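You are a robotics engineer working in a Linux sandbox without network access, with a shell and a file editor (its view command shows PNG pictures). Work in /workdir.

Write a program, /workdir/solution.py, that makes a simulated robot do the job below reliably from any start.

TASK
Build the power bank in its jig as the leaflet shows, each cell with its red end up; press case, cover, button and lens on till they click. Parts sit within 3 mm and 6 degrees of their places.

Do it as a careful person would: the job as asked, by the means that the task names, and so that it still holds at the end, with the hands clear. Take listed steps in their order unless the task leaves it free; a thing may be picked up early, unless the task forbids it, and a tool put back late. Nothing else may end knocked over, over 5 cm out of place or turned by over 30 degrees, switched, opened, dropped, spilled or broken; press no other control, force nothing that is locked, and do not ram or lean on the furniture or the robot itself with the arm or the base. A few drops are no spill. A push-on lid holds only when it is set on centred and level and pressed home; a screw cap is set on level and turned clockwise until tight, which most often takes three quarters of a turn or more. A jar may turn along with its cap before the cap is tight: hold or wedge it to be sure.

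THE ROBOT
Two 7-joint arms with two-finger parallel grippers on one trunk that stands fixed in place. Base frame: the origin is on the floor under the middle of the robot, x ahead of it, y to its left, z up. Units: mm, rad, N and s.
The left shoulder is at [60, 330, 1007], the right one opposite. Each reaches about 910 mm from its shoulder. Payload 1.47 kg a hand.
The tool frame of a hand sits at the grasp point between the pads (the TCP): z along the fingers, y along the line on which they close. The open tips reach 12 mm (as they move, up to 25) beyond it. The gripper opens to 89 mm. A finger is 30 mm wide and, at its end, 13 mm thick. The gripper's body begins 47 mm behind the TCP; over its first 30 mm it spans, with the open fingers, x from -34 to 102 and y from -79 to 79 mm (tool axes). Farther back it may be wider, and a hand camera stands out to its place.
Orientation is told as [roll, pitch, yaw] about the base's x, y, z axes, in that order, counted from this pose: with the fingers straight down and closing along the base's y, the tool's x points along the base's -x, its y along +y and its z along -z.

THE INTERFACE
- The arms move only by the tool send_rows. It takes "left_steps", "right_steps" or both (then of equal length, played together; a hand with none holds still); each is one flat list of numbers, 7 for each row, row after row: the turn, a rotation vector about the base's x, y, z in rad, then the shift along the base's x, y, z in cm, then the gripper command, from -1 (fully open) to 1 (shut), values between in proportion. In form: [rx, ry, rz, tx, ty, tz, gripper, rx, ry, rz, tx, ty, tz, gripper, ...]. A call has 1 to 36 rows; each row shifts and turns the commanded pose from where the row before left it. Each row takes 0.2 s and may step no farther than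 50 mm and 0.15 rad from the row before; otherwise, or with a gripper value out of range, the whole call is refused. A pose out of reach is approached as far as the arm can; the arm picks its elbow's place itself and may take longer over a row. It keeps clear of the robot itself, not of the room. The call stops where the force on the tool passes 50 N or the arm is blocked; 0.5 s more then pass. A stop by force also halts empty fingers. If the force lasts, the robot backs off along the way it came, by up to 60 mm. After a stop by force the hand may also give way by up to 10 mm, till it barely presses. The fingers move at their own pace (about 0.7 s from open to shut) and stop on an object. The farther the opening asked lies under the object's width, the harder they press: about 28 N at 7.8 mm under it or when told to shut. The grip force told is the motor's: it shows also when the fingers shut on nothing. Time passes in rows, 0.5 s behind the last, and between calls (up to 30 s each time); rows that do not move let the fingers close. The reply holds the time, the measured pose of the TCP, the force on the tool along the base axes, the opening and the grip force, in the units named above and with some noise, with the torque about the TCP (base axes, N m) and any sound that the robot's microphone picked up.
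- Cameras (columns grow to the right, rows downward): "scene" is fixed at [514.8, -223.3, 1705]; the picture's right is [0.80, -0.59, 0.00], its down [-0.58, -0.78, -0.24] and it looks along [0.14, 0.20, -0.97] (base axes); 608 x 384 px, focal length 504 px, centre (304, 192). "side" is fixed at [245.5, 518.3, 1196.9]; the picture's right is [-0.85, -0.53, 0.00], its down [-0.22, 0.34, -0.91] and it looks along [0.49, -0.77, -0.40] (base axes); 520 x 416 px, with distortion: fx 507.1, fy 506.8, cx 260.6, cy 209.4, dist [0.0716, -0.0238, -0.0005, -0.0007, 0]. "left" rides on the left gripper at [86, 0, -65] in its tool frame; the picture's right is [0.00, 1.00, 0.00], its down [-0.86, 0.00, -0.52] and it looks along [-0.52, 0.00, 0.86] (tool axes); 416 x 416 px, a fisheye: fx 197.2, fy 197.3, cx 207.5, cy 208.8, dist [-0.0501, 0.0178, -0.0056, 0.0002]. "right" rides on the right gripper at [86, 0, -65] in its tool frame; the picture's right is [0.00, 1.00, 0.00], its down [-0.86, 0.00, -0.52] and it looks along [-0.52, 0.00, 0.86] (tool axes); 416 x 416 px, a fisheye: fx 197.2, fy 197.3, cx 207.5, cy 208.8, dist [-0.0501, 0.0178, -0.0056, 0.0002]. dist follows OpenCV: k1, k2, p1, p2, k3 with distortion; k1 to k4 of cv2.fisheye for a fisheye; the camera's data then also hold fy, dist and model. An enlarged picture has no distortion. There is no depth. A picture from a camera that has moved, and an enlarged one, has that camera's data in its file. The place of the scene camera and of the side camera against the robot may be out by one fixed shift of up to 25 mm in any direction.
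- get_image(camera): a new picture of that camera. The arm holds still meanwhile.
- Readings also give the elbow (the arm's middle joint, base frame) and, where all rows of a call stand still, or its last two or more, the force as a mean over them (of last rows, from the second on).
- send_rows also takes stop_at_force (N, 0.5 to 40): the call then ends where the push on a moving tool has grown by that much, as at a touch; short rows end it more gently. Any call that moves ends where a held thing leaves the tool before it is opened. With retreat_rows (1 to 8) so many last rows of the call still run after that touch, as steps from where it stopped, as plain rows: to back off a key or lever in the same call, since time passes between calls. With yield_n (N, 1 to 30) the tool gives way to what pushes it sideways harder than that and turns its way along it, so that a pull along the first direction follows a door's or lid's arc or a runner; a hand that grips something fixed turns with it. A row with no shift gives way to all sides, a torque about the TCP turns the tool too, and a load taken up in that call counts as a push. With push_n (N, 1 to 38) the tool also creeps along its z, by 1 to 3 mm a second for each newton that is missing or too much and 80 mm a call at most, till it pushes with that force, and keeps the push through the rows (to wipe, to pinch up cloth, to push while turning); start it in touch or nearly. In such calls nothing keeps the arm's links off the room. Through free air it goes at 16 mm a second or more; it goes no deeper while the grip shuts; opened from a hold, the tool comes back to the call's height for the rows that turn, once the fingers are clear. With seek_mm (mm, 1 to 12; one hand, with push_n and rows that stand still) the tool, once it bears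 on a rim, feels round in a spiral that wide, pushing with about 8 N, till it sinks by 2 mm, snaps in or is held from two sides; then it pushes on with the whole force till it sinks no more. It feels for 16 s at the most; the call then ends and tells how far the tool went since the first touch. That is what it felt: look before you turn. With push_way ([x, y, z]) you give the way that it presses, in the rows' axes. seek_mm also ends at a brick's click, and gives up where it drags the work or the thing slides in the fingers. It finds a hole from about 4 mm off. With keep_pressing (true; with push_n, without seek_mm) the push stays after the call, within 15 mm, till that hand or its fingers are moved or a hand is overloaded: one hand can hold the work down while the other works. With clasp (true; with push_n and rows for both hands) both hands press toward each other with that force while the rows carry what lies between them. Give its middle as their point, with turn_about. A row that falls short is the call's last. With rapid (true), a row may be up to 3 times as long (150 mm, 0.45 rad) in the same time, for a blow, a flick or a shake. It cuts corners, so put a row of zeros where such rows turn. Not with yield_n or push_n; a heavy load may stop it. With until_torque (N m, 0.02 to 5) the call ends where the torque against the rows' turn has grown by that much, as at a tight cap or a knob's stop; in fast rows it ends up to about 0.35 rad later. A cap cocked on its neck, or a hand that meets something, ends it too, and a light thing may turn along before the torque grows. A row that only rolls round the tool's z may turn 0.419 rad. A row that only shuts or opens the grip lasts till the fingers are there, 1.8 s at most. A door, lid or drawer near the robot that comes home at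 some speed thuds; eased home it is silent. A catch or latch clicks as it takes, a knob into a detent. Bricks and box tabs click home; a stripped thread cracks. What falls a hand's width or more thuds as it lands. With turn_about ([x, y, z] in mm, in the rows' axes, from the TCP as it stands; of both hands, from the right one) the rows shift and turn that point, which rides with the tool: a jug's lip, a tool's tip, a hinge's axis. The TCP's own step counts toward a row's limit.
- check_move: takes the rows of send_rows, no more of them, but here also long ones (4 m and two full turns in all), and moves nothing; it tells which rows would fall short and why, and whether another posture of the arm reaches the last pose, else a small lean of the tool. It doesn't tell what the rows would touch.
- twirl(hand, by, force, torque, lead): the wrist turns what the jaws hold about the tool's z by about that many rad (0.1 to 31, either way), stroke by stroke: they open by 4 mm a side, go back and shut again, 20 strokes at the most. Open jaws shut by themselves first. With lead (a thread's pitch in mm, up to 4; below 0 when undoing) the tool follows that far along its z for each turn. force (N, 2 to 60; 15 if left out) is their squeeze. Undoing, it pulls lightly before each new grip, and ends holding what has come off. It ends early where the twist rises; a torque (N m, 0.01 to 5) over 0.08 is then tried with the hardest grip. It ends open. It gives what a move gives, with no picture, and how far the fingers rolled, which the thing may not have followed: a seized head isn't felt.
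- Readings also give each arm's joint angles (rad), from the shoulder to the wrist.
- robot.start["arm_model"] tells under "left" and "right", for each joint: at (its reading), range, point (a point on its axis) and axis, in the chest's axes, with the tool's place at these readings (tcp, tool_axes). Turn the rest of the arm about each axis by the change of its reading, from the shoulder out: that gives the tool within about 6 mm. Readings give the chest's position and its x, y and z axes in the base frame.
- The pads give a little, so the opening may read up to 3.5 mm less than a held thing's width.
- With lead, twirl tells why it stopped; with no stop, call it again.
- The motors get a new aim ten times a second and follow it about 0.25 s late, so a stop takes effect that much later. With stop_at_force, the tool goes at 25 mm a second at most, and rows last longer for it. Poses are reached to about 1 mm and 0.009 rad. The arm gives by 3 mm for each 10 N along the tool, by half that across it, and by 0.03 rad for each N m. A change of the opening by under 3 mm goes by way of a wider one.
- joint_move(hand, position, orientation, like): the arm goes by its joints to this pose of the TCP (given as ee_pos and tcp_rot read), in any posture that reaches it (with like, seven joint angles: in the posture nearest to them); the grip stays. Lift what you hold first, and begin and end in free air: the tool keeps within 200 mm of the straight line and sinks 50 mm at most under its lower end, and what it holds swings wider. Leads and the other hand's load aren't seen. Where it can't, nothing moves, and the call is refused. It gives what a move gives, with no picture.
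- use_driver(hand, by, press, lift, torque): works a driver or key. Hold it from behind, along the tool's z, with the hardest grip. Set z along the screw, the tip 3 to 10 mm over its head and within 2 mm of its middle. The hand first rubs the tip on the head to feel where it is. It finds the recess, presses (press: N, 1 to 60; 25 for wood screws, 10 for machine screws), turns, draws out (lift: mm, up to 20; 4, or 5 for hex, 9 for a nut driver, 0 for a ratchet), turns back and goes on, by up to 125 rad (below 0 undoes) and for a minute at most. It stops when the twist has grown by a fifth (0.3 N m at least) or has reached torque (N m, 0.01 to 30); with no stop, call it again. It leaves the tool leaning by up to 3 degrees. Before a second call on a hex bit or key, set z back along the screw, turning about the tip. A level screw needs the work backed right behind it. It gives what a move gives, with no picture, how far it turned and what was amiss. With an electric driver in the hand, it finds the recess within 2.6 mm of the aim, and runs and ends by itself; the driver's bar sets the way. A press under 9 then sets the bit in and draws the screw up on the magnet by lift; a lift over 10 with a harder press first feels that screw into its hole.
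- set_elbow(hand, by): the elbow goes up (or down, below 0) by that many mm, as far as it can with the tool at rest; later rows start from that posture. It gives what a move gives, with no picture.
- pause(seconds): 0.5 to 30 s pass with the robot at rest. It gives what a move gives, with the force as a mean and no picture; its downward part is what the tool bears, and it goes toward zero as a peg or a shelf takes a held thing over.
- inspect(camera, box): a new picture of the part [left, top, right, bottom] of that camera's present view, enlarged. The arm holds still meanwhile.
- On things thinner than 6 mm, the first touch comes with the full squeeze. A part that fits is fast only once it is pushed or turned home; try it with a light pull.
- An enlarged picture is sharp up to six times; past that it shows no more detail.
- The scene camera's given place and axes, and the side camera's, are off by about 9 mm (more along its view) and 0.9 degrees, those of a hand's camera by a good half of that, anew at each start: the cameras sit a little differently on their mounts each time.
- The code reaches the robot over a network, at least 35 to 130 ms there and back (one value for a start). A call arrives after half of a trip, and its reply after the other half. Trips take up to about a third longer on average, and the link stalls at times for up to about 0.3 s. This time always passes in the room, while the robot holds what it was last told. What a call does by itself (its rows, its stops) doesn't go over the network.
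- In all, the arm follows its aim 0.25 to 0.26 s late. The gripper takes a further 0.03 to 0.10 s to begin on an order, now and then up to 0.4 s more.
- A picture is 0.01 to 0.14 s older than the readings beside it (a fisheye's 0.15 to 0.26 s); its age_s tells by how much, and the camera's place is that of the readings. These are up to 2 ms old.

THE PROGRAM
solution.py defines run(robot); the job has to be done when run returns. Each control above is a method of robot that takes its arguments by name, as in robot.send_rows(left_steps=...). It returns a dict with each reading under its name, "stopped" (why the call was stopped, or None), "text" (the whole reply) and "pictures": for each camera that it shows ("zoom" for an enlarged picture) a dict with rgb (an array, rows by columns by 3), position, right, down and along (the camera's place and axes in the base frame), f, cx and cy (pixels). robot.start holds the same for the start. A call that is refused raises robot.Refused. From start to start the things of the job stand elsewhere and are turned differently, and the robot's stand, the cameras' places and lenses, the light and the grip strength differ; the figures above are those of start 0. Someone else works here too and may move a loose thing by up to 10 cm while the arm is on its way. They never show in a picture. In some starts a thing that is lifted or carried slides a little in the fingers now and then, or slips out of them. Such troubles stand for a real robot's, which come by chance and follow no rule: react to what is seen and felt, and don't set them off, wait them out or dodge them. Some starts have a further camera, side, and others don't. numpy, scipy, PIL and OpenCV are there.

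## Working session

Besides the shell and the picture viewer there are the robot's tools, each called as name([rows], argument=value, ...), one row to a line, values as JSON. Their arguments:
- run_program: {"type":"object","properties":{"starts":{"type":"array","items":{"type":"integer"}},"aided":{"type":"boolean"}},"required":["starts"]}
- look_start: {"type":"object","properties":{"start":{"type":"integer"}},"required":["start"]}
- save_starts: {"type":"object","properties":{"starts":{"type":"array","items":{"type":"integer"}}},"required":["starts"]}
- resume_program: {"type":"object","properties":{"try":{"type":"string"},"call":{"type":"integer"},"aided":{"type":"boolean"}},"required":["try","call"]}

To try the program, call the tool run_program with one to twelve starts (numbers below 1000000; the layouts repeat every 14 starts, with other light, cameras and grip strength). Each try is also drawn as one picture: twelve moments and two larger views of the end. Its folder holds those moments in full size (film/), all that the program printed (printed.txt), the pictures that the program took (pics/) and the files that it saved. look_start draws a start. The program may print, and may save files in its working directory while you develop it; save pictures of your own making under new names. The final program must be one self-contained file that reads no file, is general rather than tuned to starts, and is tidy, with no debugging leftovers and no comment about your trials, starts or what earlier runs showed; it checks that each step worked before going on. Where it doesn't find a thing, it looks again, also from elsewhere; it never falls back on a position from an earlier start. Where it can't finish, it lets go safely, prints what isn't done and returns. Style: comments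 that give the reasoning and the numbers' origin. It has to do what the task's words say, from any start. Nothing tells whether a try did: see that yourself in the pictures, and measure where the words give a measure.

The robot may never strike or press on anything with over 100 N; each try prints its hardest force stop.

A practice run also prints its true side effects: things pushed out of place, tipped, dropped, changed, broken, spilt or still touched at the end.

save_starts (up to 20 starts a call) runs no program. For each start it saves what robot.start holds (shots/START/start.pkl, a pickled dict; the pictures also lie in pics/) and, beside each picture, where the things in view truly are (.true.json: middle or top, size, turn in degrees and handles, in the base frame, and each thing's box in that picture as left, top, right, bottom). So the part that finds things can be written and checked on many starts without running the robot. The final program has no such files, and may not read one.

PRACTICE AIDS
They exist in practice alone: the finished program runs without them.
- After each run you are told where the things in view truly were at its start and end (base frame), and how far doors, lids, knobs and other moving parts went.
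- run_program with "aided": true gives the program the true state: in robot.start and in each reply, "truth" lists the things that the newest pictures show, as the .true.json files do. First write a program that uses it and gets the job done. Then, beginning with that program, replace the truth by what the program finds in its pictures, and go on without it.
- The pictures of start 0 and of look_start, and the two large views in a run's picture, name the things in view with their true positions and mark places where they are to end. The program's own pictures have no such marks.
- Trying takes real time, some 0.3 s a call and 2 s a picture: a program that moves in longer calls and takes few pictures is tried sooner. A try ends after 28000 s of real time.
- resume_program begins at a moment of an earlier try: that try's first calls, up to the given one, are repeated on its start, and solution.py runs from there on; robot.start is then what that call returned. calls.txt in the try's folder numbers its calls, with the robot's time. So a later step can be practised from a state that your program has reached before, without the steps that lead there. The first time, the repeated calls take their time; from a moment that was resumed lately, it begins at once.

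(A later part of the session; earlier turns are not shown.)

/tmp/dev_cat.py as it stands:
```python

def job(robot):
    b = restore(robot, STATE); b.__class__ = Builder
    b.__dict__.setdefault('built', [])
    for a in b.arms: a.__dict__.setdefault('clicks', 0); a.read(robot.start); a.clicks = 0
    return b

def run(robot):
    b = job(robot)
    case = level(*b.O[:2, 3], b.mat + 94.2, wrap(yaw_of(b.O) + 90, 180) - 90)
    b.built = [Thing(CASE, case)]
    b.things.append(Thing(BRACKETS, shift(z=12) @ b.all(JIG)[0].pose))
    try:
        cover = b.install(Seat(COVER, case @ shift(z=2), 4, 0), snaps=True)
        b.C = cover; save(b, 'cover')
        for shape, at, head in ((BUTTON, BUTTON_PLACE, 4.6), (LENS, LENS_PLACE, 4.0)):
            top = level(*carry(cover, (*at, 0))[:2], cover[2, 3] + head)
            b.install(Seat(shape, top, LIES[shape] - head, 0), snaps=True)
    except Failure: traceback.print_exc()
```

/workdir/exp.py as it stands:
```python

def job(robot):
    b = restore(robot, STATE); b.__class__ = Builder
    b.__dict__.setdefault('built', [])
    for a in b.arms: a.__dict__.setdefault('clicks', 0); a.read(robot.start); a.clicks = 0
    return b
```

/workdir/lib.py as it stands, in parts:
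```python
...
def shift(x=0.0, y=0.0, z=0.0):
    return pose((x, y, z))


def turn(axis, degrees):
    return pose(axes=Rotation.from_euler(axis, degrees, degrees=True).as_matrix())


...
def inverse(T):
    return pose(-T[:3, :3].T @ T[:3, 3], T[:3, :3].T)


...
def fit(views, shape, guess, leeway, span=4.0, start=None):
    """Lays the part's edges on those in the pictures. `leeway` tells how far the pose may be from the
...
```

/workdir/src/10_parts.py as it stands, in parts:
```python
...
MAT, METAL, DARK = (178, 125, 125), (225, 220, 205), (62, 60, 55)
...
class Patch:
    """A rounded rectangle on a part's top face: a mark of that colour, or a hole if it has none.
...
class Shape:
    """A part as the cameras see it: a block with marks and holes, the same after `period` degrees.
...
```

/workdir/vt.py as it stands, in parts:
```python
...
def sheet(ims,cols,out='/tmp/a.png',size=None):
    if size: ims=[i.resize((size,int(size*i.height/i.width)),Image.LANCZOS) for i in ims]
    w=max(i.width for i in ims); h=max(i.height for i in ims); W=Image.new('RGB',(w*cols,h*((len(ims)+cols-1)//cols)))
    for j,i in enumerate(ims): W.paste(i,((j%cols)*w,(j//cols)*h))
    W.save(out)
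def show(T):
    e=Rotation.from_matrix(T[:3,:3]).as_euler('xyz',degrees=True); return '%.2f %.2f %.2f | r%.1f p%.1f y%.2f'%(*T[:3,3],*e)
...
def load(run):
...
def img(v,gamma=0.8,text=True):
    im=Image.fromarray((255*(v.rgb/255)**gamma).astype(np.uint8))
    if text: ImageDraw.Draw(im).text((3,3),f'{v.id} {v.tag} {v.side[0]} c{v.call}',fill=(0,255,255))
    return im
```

View /tmp/a.png

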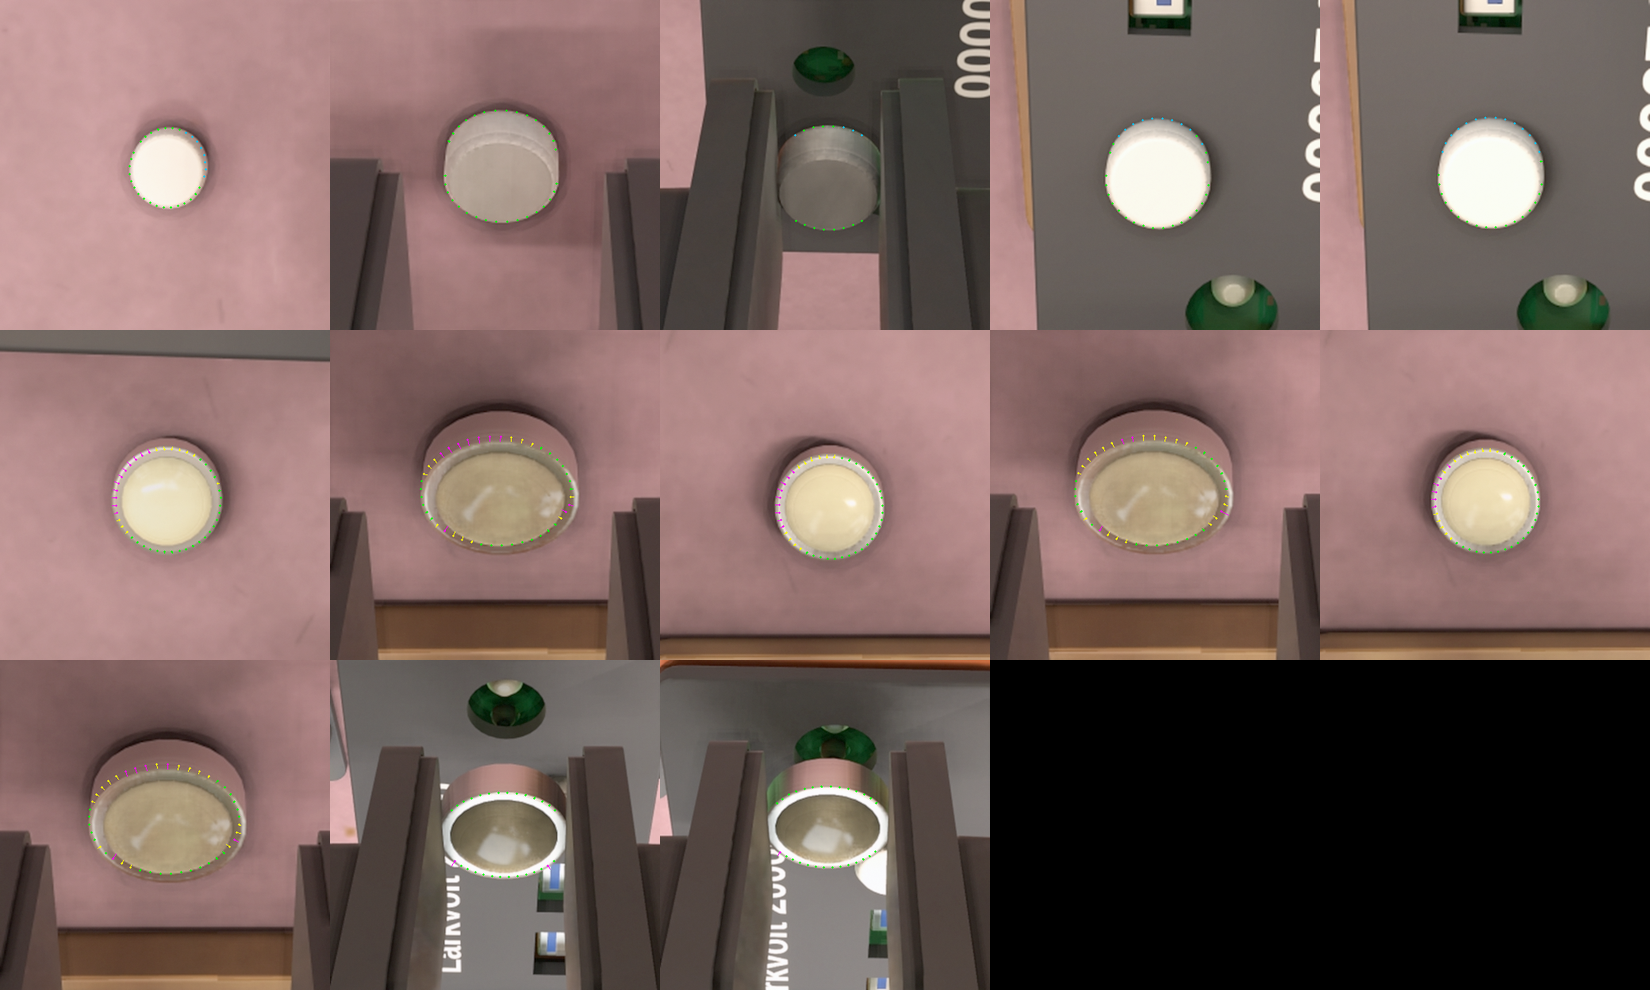

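```bash
cd /workdir && awk '$1>=62 && $1<=121' runs/023_start0/moves.txt | cut -c1-250 | sed -E 's/ q \[[^]]*\]//'
```

```text
62 764.0 right to [ 597.37 -234.65  873.59] err [-2.17 -0.65 -1.49] rot 0.12 w 0.0 F [ 0.3  0.6 -1.4] str 483 {'pace': 40.0} 
65 773.9 right to [ 597.87 -208.71  843.3 ] err [-0.77 -0.49  1.1 ] rot 0.13 w 24.0 F [-0.2 -0.7 -0.1] str 478 {'pace': 40.0} 
66 777.1 right to [ 597.87 -208.71  784.22] err [ 0.63 -0.29  1.18] rot 0.11 w 24.0 F [-0.2 -0.1 -1.4] str 472 {'pace': 5, 'force': 6} 
69 779.9 right to [ 597.89 -209.06  773.29] err [-0.39 -0.54  0.71] rot 0.25 w 24.0 F [-0.6 -0.4 -0.1] str 471 {'pace': 3} 
70 780.8 right to [ 598.08 -208.8   773.44] err [-0.58  0.6   0.76] rot 0.14 w 24.0 F [0.1 0.5 0.4] str 471 {} 
71 781.8 right to [ 598.35 -209.4   773.44] err [-0.15  0.5   0.66] rot 0.20 w 24.0 F [-0.3  0.1 -0.3] str 472 {} 
72 783.1 right to [ 597.89 -209.06  768.09] err [-0.89  0.26  1.11] rot 0.20 w 24.0 F [-0.8 -0.6 -0.7] str 471 {'pace': 2, 'force': 3.5} 
75 787.4 right to [ 597.86 -209.05  875.59] err [-1.16  1.05 -0.09] rot 0.18 w 18.6 F [-0.4  0.2  0. ] str 484 {'pace': 15} 
76 789.1 right to [ 597.91 -179.23  874.33] err [-0.21  0.53  0.27] rot 0.16 w 18.6 F [-0.8 -0.6 -0.6] str 496 {'pace': 40.0} 
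79 794.3 right to [ 597.01 -208.44  843.31] err [-0.11  0.94 -1.01] rot 0.31 w 24.0 F [0.1 0.  0.1] str 477 {'pace': 40.0} 
80 797.5 right to [ 597.01 -208.44  784.22] err [-0.71  0.14  0.18] rot 0.23 w 24.0 F [-0.2 -0.8 -0.8] str 471 {'pace': 5, 'force': 6} 
83 800.3 right to [ 597.64 -208.33  773.18] err [-0.04  0.03  0.22] rot 0.23 w 24.0 F [ 0.6 -0.3 -1.1] str 471 {'pace': 3} 
84 801.6 right to [ 597.64 -208.33  767.98] err [0.46 0.63 1.12] rot 0.23 w 24.0 F [-0.1 -0.2 -0.5] str 471 {'pace': 2, 'force': 3.5} 
87 806.3 right to [ 597.66 -208.31  875.64] err [-1.06  0.91  2.06] rot 0.22 w 19.4 F [0.5 0.  0.3] str 484 {'pace': 15} 
88 808.0 right to [ 597.66 -178.41  874.33] err [0.44 0.31 1.57] rot 0.28 w 19.4 F [ 0.3 -0.5  0.1] str 496 {'pace': 40.0} 
91 813.3 right to [ 597.56 -208.5   843.32] err [ 0.44  1.8  -0.72] rot 0.14 w 24.1 F [0.  0.4 0. ] str 478 {'pace': 40.0} 
92 816.5 right to [ 597.56 -208.5   784.24] err [-1.06 -0.1   1.46] rot 0.04 w 24.1 F [ 0.6 -1.  -0.2] str 471 {'pace': 5, 'force': 6} 
95 819.2 right to [ 598.02 -208.5   773.16] err [0.08 0.5  1.14] rot 0.10 w 24.1 F [-0.6 -0.3 -0.6] str 471 {'pace': 3} 
96 820.2 right to [ 597.98 -208.77  773.35] err [-0.08  0.77  0.75] rot 0.08 w 24.1 F [ 0.4 -0.3 -0.1] str 471 {} 
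97 821.1 right to [ 598.06 -209.12  773.35] err [-0.86  0.32 -0.25] rot 0.08 w 24.1 F [ 0.3  0.8 -0.8] str 471 {} 
98 822.1 right to [ 598.64 -208.91  773.35] err [-0.04  0.41  0.85] rot 0.08 w 24.1 F [-0.4  0.2  0.1] str 472 {} 
99 823.1 right to [ 598.23 -208.91  773.35] err [0.27 0.51 0.85] rot 0.08 w 24.1 F [0.1 0.2 0.1] str 471 {} 
100 824.4 right to [ 598.02 -208.5   767.96] err [-0.72 -0.6   0.54] rot 0.10 w 24.1 F [ 0.5 -0.4 -0.4] str 471 {'pace': 2, 'force': 3.5} 
102 826.7 right to [ 598.   -208.52  779.98] err [ 0.6  -0.28  0.92] rot 0.10 w 17.7 F [0.2 0.2 0.6] str 471 {'pace': 5} 
103 828.9 right to [ 590.38 -153.76  882.12] err [ 0.62 -0.54  2.08] rot 0.07 w 17.7 F [-0.4 -0.1  0.3] str 491 {'pace': 30} 
106 831.9 right to [ 591.15 -152.24  866.17] err [-0.55 -0.06  1.13] rot 0.06 w 17.7 F [ 0.6  0.6 -0.6] str 489 {'pace': 3} 
107 832.9 right to [ 591.45 -152.2   866.35] err [0.05 0.9  0.95] rot 0.10 w 17.7 F [0.1 0.2 0.2] str 489 {} 
108 833.8 right to [ 591.21 -152.85  866.35] err [ 0.39 -0.15  0.85] rot 0.10 w 17.7 F [ 0.7 -0.3 -0.1] str 489 {} 
109 834.8 right to [ 590.89 -152.32  866.35] err [0.41 0.82 0.85] rot 0.10 w 17.7 F [-0.4 -0.3  0.7] str 489 {} 
110 835.7 right to [ 590.79 -152.83  866.35] err [-0.19  0.43  0.85] rot 0.10 w 17.7 F [ 0.6 -0.3  0.2] str 489 {} 
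111 837.3 right to [ 591.15 -152.24  861.17] err [-0.25 -1.26  1.13] rot 0.06 w 17.7 F [ 1.  -1.5 -0.9] str 488 {'pace': 1, 'force': 3.5} stopped in row 5 (right hand): the force on the tool changed
112 838.5 right to [ 591.15 -152.24  870.17] err [0.45 0.44 2.03] rot 0.14 w 17.7 F [ 0.2 -0.5 -1.2] str 490 {'pace': 5} 
115 840.8 right to [ 591.06 -153.85  867.68] err [0.34 0.05 1.42] rot 0.12 w 17.7 F [-0.1  0.1  0.5] str 489 {'pace': 3} 
116 842.7 right to [ 591.06 -153.85  862.68] err [-0.16  0.35  1.82] rot 0.12 w 17.7 F [0.4 0.1 2.2] str 488 {'pace': 1, 'force': 3.5} 
117 844.1 right to [ 591.06 -153.85  859.58] err [0.34 0.45 4.72] rot 0.12 w 13.2 F [-1.4 -0.4  3.3] str 487 {'pace': 2, 'force': 6} stopped in row 3 (right hand): the force on the tool changed by as
118 845.2 right to [ 591.06 -153.85  871.68] err [ 0.84 -0.35 -1.48] rot 0.12 w 13.2 F [-0.1  0.6 -0.2] str 490 {'pace': 5} 
```

```bash
cd /workdir
cat > t10.py <<'EOF'
from vt import *
V=load(23)
def lens(d,inner=None):
    return Shape('l',(d,d,0),None,METAL,[Patch((0,0),14,colour=(245,232,190),sharp=False)],period=1,foot=0)
for d in (17,17.5,18):
    S=lens(d)
    T,q=fit([V[i] for i in (9,10,11,12,13,14)],S,shift(597.7,-206.6,745.3),(3,3,3,.1,.1,.1),span=2); print('lens',d,show(T),'%.2f'%q)
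    for i in (15,16):
        g=V[i].tool@shift(0,0,25.3-2.5)@turn('x',180); T,q=fit([V[i]],S,g,(3,3,3,.1,.1,.1),span=2.5); print('   hand',(inverse(V[i].tool)@T)[:3,3],'%.2f'%q)
for d in (13.6,14,14.4,14.8):
    S=Shape('l',(d,d,0),None,(245,232,190),period=1,foot=0)
    T,q=fit([V[i] for i in (9,10,11,12,13,14)],S,shift(597.7,-206.6,745.3),(3,3,3,.1,.1,.1),span=1); print('disc',d,show(T),'%.2f'%q)
for d,f in ((12.5,4.6),(12.5,5.5),(12.8,5),(13,5),(12.8,5.5),(12.8,6)):
    S=Shape('b',(d,d,5),None,(240,228,210),period=1,foot=f)
    T,q=fit([V[i] for i in (4,5)],S,shift(601,-16.2,745),(3,3,3,.1,.1,.1),span=2); s='button %s %s %s %.2f'%(d,f,show(T)[:22],q)
    i=6; g=V[i].tool@shift(0,0,25.3-3.5)@turn('x',180); T,q=fit([V[i]],S,g,(3,3,3,.1,.1,.1),span=2.5); s+=' hand %s %.2f'%((inverse(V[i].tool)@T)[:3,3],q)
    T,q=fit([V[7]],S,shift(581.5,-130,839.6),(3,3,3,.1,.1,.1),span=2); print(s,'seated',show(T)[:22],'%.2f'%q)
ims=[]
for i in (9,10,15,5,6):
    v=V[i]; c=np.array(v.rgb.shape[1::-1])/2; ims.append(img(v,text=False).crop((100,100,320,320)).resize((440,440),Image.BICUBIC))
sheet(ims,5,size=400)
EOF
python3 t10.py
```

```text
lens 17 597.79 -206.52 744.70 | r-0.1 p-0.1 y0.00 0.77
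   hand [-4.58 -0.03 27.46] 0.93
   hand [-6.51 -0.25 29.6 ] 1.00
lens 17.5 597.62 -206.54 745.36 | r0.0 p0.0 y-0.00 0.84
   hand [-7.09 -0.12 30.04] 0.93
   hand [-8.73 -0.32 31.93] 1.00
lens 18 597.54 -206.45 745.18 | r-0.1 p0.0 y-0.00 0.77
   hand [-9.57 -0.22 32.6 ] 1.00
   hand [-10.51  -0.34  33.85] 0.81
disc 13.6 597.62 -207.08 746.45 | r0.1 p0.0 y-0.00 0.58
disc 14 597.54 -206.91 746.06 | r0.1 p-0.0 y-0.00 0.87
disc 14.4 597.56 -206.71 745.77 | r0.0 p-0.0 y-0.00 0.97
disc 14.8 597.57 -206.55 745.50 | r-0.1 p0.0 y-0.00 0.95
button 12.5 4.6 601.19 -16.15 744.64 | 0.91 hand [ 0.94  0.17 19.6 ] 0.75 seated 581.62 -129.08 840.65  0.69
button 12.5 5.5 601.13 -16.19 744.81 | 0.88 hand [-2.92  0.06 23.16] 0.75 seated 581.57 -129.63 839.44  0.66
button 12.8 5 601.14 -16.28 744.51 | 0.91 hand [-2.28  0.06 22.73] 0.75 seated 581.53 -130.37 837.38  0.69
button 13 5 601.15 -16.33 744.27 | 0.83 hand [-3.2   0.06 23.68] 0.83 seated 581.48 -131.03 835.62  0.67
button 12.8 5.5 601.10 -16.28 744.47 | 0.78 hand [-4.43  0.   24.71] 0.75 seated 581.52 -130.50 837.10  0.69
button 12.8 6 601.10 -16.27 744.44 | 0.70 hand [-6.4  -0.08 26.53] 0.82 seated 581.53 -130.24 837.65  0.72
```

View /tmp/a.png

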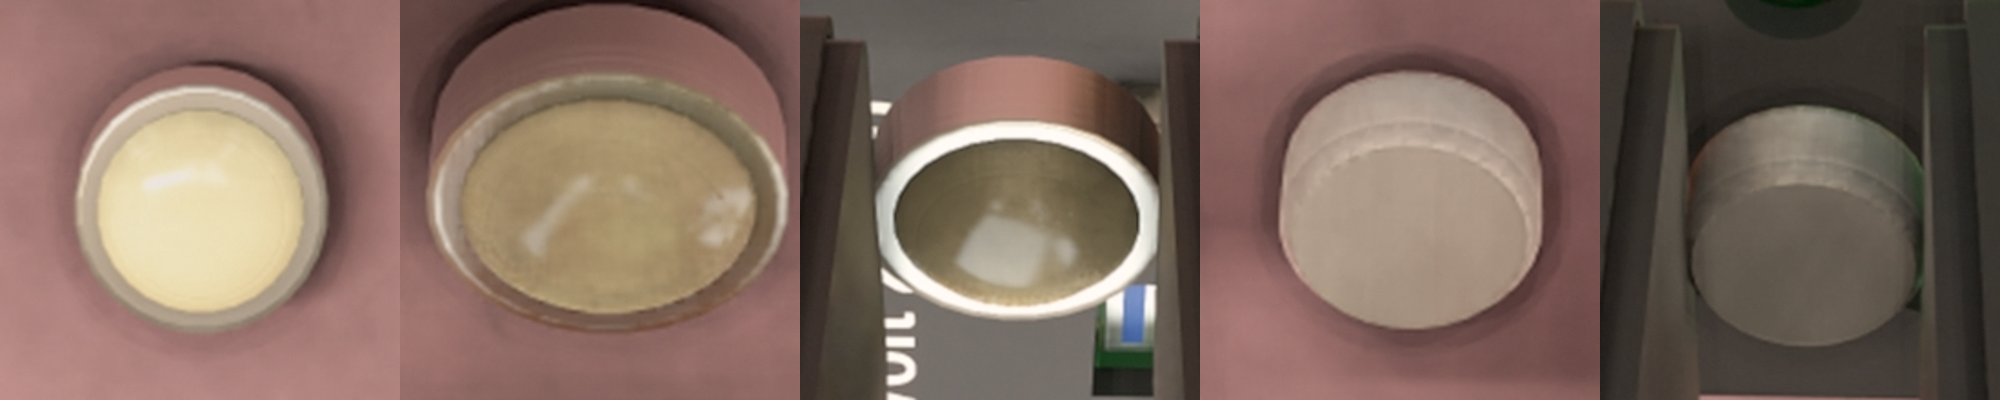

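```bash
cd /workdir && ls && wc -l src/*.py && cat build.sh bx.sh
```

```text
V9.pkl
build.sh
bx.sh
cal0.py
cal1.py
cal_s0.pkl
d1.py
d10.py
d11.py
d2.py
d3.py
d4.py
d5.py
d6.py
d7.py
d8.py
d9.py
dev0.py
exp.py
harness.py
lay.py
lib.py
m1.py
mont.py
ortho.py
pics
runs
shots
solution.py
src
start0
sv.py
t1.py
t10.py
t2.py
t3.py
t4.py
t5.py
t6.py
t7.py
t8.py
t9.py
vt.py
   87 src/00_head.py
  123 src/10_parts.py
  207 src/20_vision.py
  104 src/25_gripper.py
  194 src/30_arm.py
  224 src/40_bench.py
  174 src/50_handling.py
  128 src/60_job.py
 1241 total
#!/bin/bash
# build.sh [devfile [statefile]]: lib.py = library; solution.py = library (+ dev harness + devfile (+ STATE blob))
cd /workdir
cat src/*.py > lib.py
if [ -n "$1" ]; then cat lib.py harness.py "$1" > solution.py; else cp lib.py solution.py; fi
if [ -n "$2" ]; then echo "STATE = '$(base64 -w0 $2)'" >> solution.py; fi
python3 -c "import ast;ast.parse(open('solution.py').read())"
#!/bin/bash
cd /workdir; cat exp.py $1 > /tmp/dev_cat.py; ./build.sh /tmp/dev_cat.py $2
```

```bash
cd /workdir && cat src/00_head.py src/10_parts.py
```

```text
"""Builds the eight-cell power bank in its jig.

Lengths are in mm and angles in degrees unless a name says otherwise. A pose is a 4x4 matrix.
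A part's frame sits in the middle of its top face, x along its length, z up.
"""
import functools
import itertools

import cv2
import numpy as np
from scipy import fft, ndimage
from scipy.optimize import least_squares
from scipy.spatial.transform import Rotation


class Failure(Exception):
    """A step can't be done."""


class Miss(Failure):
    """An attempt went wrong; another may succeed."""


# ------------------------------------------------------------------------------------ geometry

def pose(position=(0, 0, 0), axes=np.eye(3)):
    T = np.eye(4)
    T[:3, :3], T[:3, 3] = axes, position
    return T


def shift(x=0.0, y=0.0, z=0.0):
    return pose((x, y, z))


def turn(axis, degrees):
    return pose(axes=Rotation.from_euler(axis, degrees, degrees=True).as_matrix())


def nudge(six):
    """The pose for three shifts and a rotation vector (rad)."""
    return pose(six[:3], Rotation.from_rotvec(six[3:]).as_matrix())


def six_of(T):
    return np.r_[T[:3, 3], Rotation.from_matrix(T[:3, :3]).as_rotvec()]


def inverse(T):
    return pose(-T[:3, :3].T @ T[:3, 3], T[:3, :3].T)


def carry(T, points):
    return np.asarray(points) @ T[:3, :3].T + T[:3, 3]


def yaw_of(T):
    return np.degrees(np.arctan2(T[1, 0] - T[0, 1], T[0, 0] + T[1, 1]))


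def tilt_of(T):
    return np.degrees(np.arccos(min(1.0, abs(T[2, 2]))))


def level(x, y, z, yaw=0.0):
    return shift(x, y, z) @ turn('z', yaw)


def wrap(degrees, period=360.0):
    return (degrees + period / 2) % period - period / 2


def norm(v, axis=-1):
    return np.linalg.norm(v, axis=axis)


def unit(v):
    return v / np.maximum(np.linalg.norm(v, axis=-1, keepdims=True), 1e-9)


def gap(A, B):
    return norm(A[:3, 3] - B[:3, 3])


def corners(low, high):
    return np.array(list(itertools.product(*zip(low, high))), float)


# --------------------------------------------------------------------------------------- parts
# Sizes and colours are those of the product's parts, measured in enlarged hand-camera pictures.

MAT, METAL, DARK = (178, 125, 125), (225, 220, 205), (62, 60, 55)
PITCH = 21.5
CELL_PLACES = [(x * PITCH, y * PITCH) for y in (0.5, -0.5) for x in (-1.5, -0.5, 0.5, 1.5)]


class Patch:
    """A rounded rectangle on a part's top face: a mark of that colour, or a hole if it has none.

    z is the height of its edge over the face. Only a sharp patch serves for exact measuring.
    """

    def __init__(self, at, size, corner=None, colour=None, z=0.0, sharp=True):
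        self.at, self.half = np.array(at, float), np.ones(2) * size / 2
        self.corner = min(self.half) if corner is None else corner
        self.colour, self.z, self.sharp = colour, z, sharp

    def distance(self, xy):
        q = abs(xy - self.at) - self.half + self.corner
        return norm(np.maximum(q, 0)) + np.minimum(q.max(-1), 0) - self.corner

    def rim(self):
        """Points on the edge, 1.5 mm apart, and the outward normals there."""
        core = self.half - self.corner
        arc = max(1, round(self.corner * np.pi / 2 / 1.2))
        points, normals = [], []
        for quarter in range(4):
            for angle in (quarter + (np.arange(arc) + 0.5) / arc) * np.pi / 2:
                normals.append(np.array([np.cos(angle), np.sin(angle)]))
                points.append(np.sign(normals[-1]) * core + self.corner * normals[-1])
            out = np.array([(1, 0), (0, 1), (-1, 0), (0, -1)][quarter], float)
            reach = core @ abs(out[::-1])
            for along in np.linspace(-reach, reach, int(reach / 0.75) + 2)[1:-1]:
                normals.append(out)
                points.append(out * self.half + along * out[::-1])
        return np.c_[self.at + points, np.full(len(points), self.z)], np.c_[normals, np.zeros(len(points))]


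class Shape:
    """A part as the cameras see it: a block with marks and holes, the same after `period` degrees.

    face: the size of the coloured face, where a rim in the walls' colour lies round it.
    foot: how far under the face the colour ends where a wall faces the camera; None leaves such edges out.
    depth: of its holes. rise: how far pins or ports stand over the face.
    """

    def __init__(self, name, size, corner, colour, patches=(), period=180, face=None, foot=None, wall=None,
                 depth=None, rise=0.0):
        self.name, self.size, self.colour, self.period = name, np.array(size, float), colour, period
        self.height, self.patches, self.foot, self.rise = size[2], list(patches), foot, rise
        self.depth = self.height if depth is None else depth
        self.wall = 0.75 * np.array(colour) if wall is None else wall
        self.body = Patch((0, 0), size[:2], corner)
        self.outline = self.body if face is None else Patch((0, 0), face)
        points, normals, outer = [], [], []
        for patch in [self.outline] + [p for p in self.patches if p.sharp]:
            rim, out = patch.rim()
            free = np.ones(len(rim), bool)
            for other in self.patches:
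                if other is not patch:
                    free &= other.distance(rim[:, :2]) > 0.8
            points.append(rim[free])
            normals.append(out[free] * (1 if patch is self.outline else -1))  # away from the face
            outer += [patch is self.outline] * free.sum()
        self.points, self.normals, self.outer = np.vstack(points), np.vstack(normals), np.array(outer)
        self.face = self.points - 0.9 * self.normals

    def paint(self, xy, slope):
        """The colours met by rays that cross the top plane at xy and run on by `slope` a mm of depth,
        and how far each ray passes outside the part."""
        outside = np.min([self.body.distance(xy + slope * depth)
                          for depth in np.linspace(0, self.height, 2 + int(self.height / 8))], axis=0)
        on_face = self.outline.distance(xy) < 0
        rgb = np.where(on_face[..., None], self.colour, np.where(outside[..., None] < 0, self.wall, MAT))
        for patch in self.patches:
            inside = patch.distance(xy) < 0
            if patch.colour is None:
                rgb[inside] = 0.7 * np.array(self.wall)
                rgb[inside & (patch.distance(xy + slope * self.depth) < 0)] = 0.55 * np.array(MAT)
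            else:
                rgb[inside] = patch.colour
        return rgb, outside


def contacts(diameter):
    strips = [Patch((0, y * PITCH), (3 * PITCH, 4), 0, METAL, sharp=False) for y in (-0.5, 0.5)]
    return strips + [Patch(at, diameter, colour=METAL, z=0.2) for at in CELL_PLACES]


PIN_HOLES = [Patch((x, 0), 4.85) for x in (-PITCH, PITCH)]
PORTS, BUTTON_PLACE, LENS_PLACE = [(-33, -10), (-12, -10)], (12, -10), (33, 0)

BLUE = Shape('blue contact plate', (87.3, 44.3, 1.6), 2.5, (65, 95, 175), contacts(11.8), foot=0.5)
GREY = Shape('grey cell spacer', (87.9, 45.3, 22), 2.5, (160, 155, 145), [Patch(at, 19.6, z=-1.4) for at in CELL_PLACES])
BLACK = Shape('black cell spacer', (88.4, 45.4, 11), 2, DARK, [Patch(at, 10.8) for at in CELL_PLACES], depth=3, rise=9)
RED = Shape('red contact plate', (85.8, 42.9, 1.6), 2.5, (215, 58, 48), contacts(8.8) + PIN_HOLES, foot=0.2)
YELLOW = Shape('insulating plate', (85.8, 43, 1.6), 2.5, (222, 192, 100), PIN_HOLES, foot=0.2)
BOARD = Shape('power board', (85.8, 43, 1.6), 2.5, (50, 115, 60), period=360, foot=0.2, rise=7.5, patches=PIN_HOLES + [
    *(Patch(at, (14, 7), 0, (200, 200, 210), sharp=False) for at in PORTS),
    Patch(LENS_PLACE, 6, colour=METAL, sharp=False),
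    *(Patch(at, size, 0, DARK, sharp=False)
      for at, size in (((-31, 12), 10), ((-9, 11), 10), ((9, 11), (7, 9)), (BUTTON_PLACE, 6)))])
CASE = Shape('orange case', (95.7, 52.8, 74), 4.5, (225, 95, 35), [Patch((0, 0), (89.5, 46.5), 1.5)], wall=(200, 72, 22))
COVER = Shape('top cover', (95.9, 52.7, 6), 4.5, DARK, period=360, depth=2, patches=[
    *(Patch((x, y - 0.3), (14.5, 7.6), 0.5) for x, y in PORTS), Patch(BUTTON_PLACE, 8.7), Patch(LENS_PLACE, 12.7),
    Patch((-12, 11), (56, 6), 0, (125, 122, 112), sharp=False)])
CELL = Shape('cell', (18.3, 18.3, 0), None, (225, 70, 55), [Patch((0, 0), 7.6, colour=METAL)], period=1,
             face=14.36, foot=0, wall=(25, 130, 110))
BUTTON = Shape('button', (12.5, 12.5, 5), None, (240, 228, 210), period=1, foot=4.6)
LENS = Shape('lens', (17, 17, 0), None, METAL, [Patch((0, 0), 14, colour=(245, 232, 190), sharp=False)], period=1, foot=0)
JIG = Shape('jig', (123.5, 80.5, 8), 6, (185, 135, 80), foot=8.5, patches=[
    Patch((0, 0), (104, 60), 2, DARK, sharp=False), *(Patch((x, 0), 6.5, colour=METAL, z=0.2) for x in (-56, 56))])
COLLAR = Shape('cell holder', (38, 38, 18), 10, DARK)
BRACKETS = Shape('jig brackets', (109, 66, 20), 0, DARK)

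# How high each top lies over the mat at the start. Plates lie on 7 mm ribs, on the mat, or askew on both.
LIES = {JIG: 8.0, BLUE: 7.0, GREY: 22.0, CELL: 69.0, BLACK: 11.0, RED: 7.0, YELLOW: 7.0, BOARD: 5.0, CASE: 73.8,
        COVER: 6.0, BUTTON: 8.0, LENS: 8.6}
PLATES = (BLUE, RED, YELLOW, BOARD)
```

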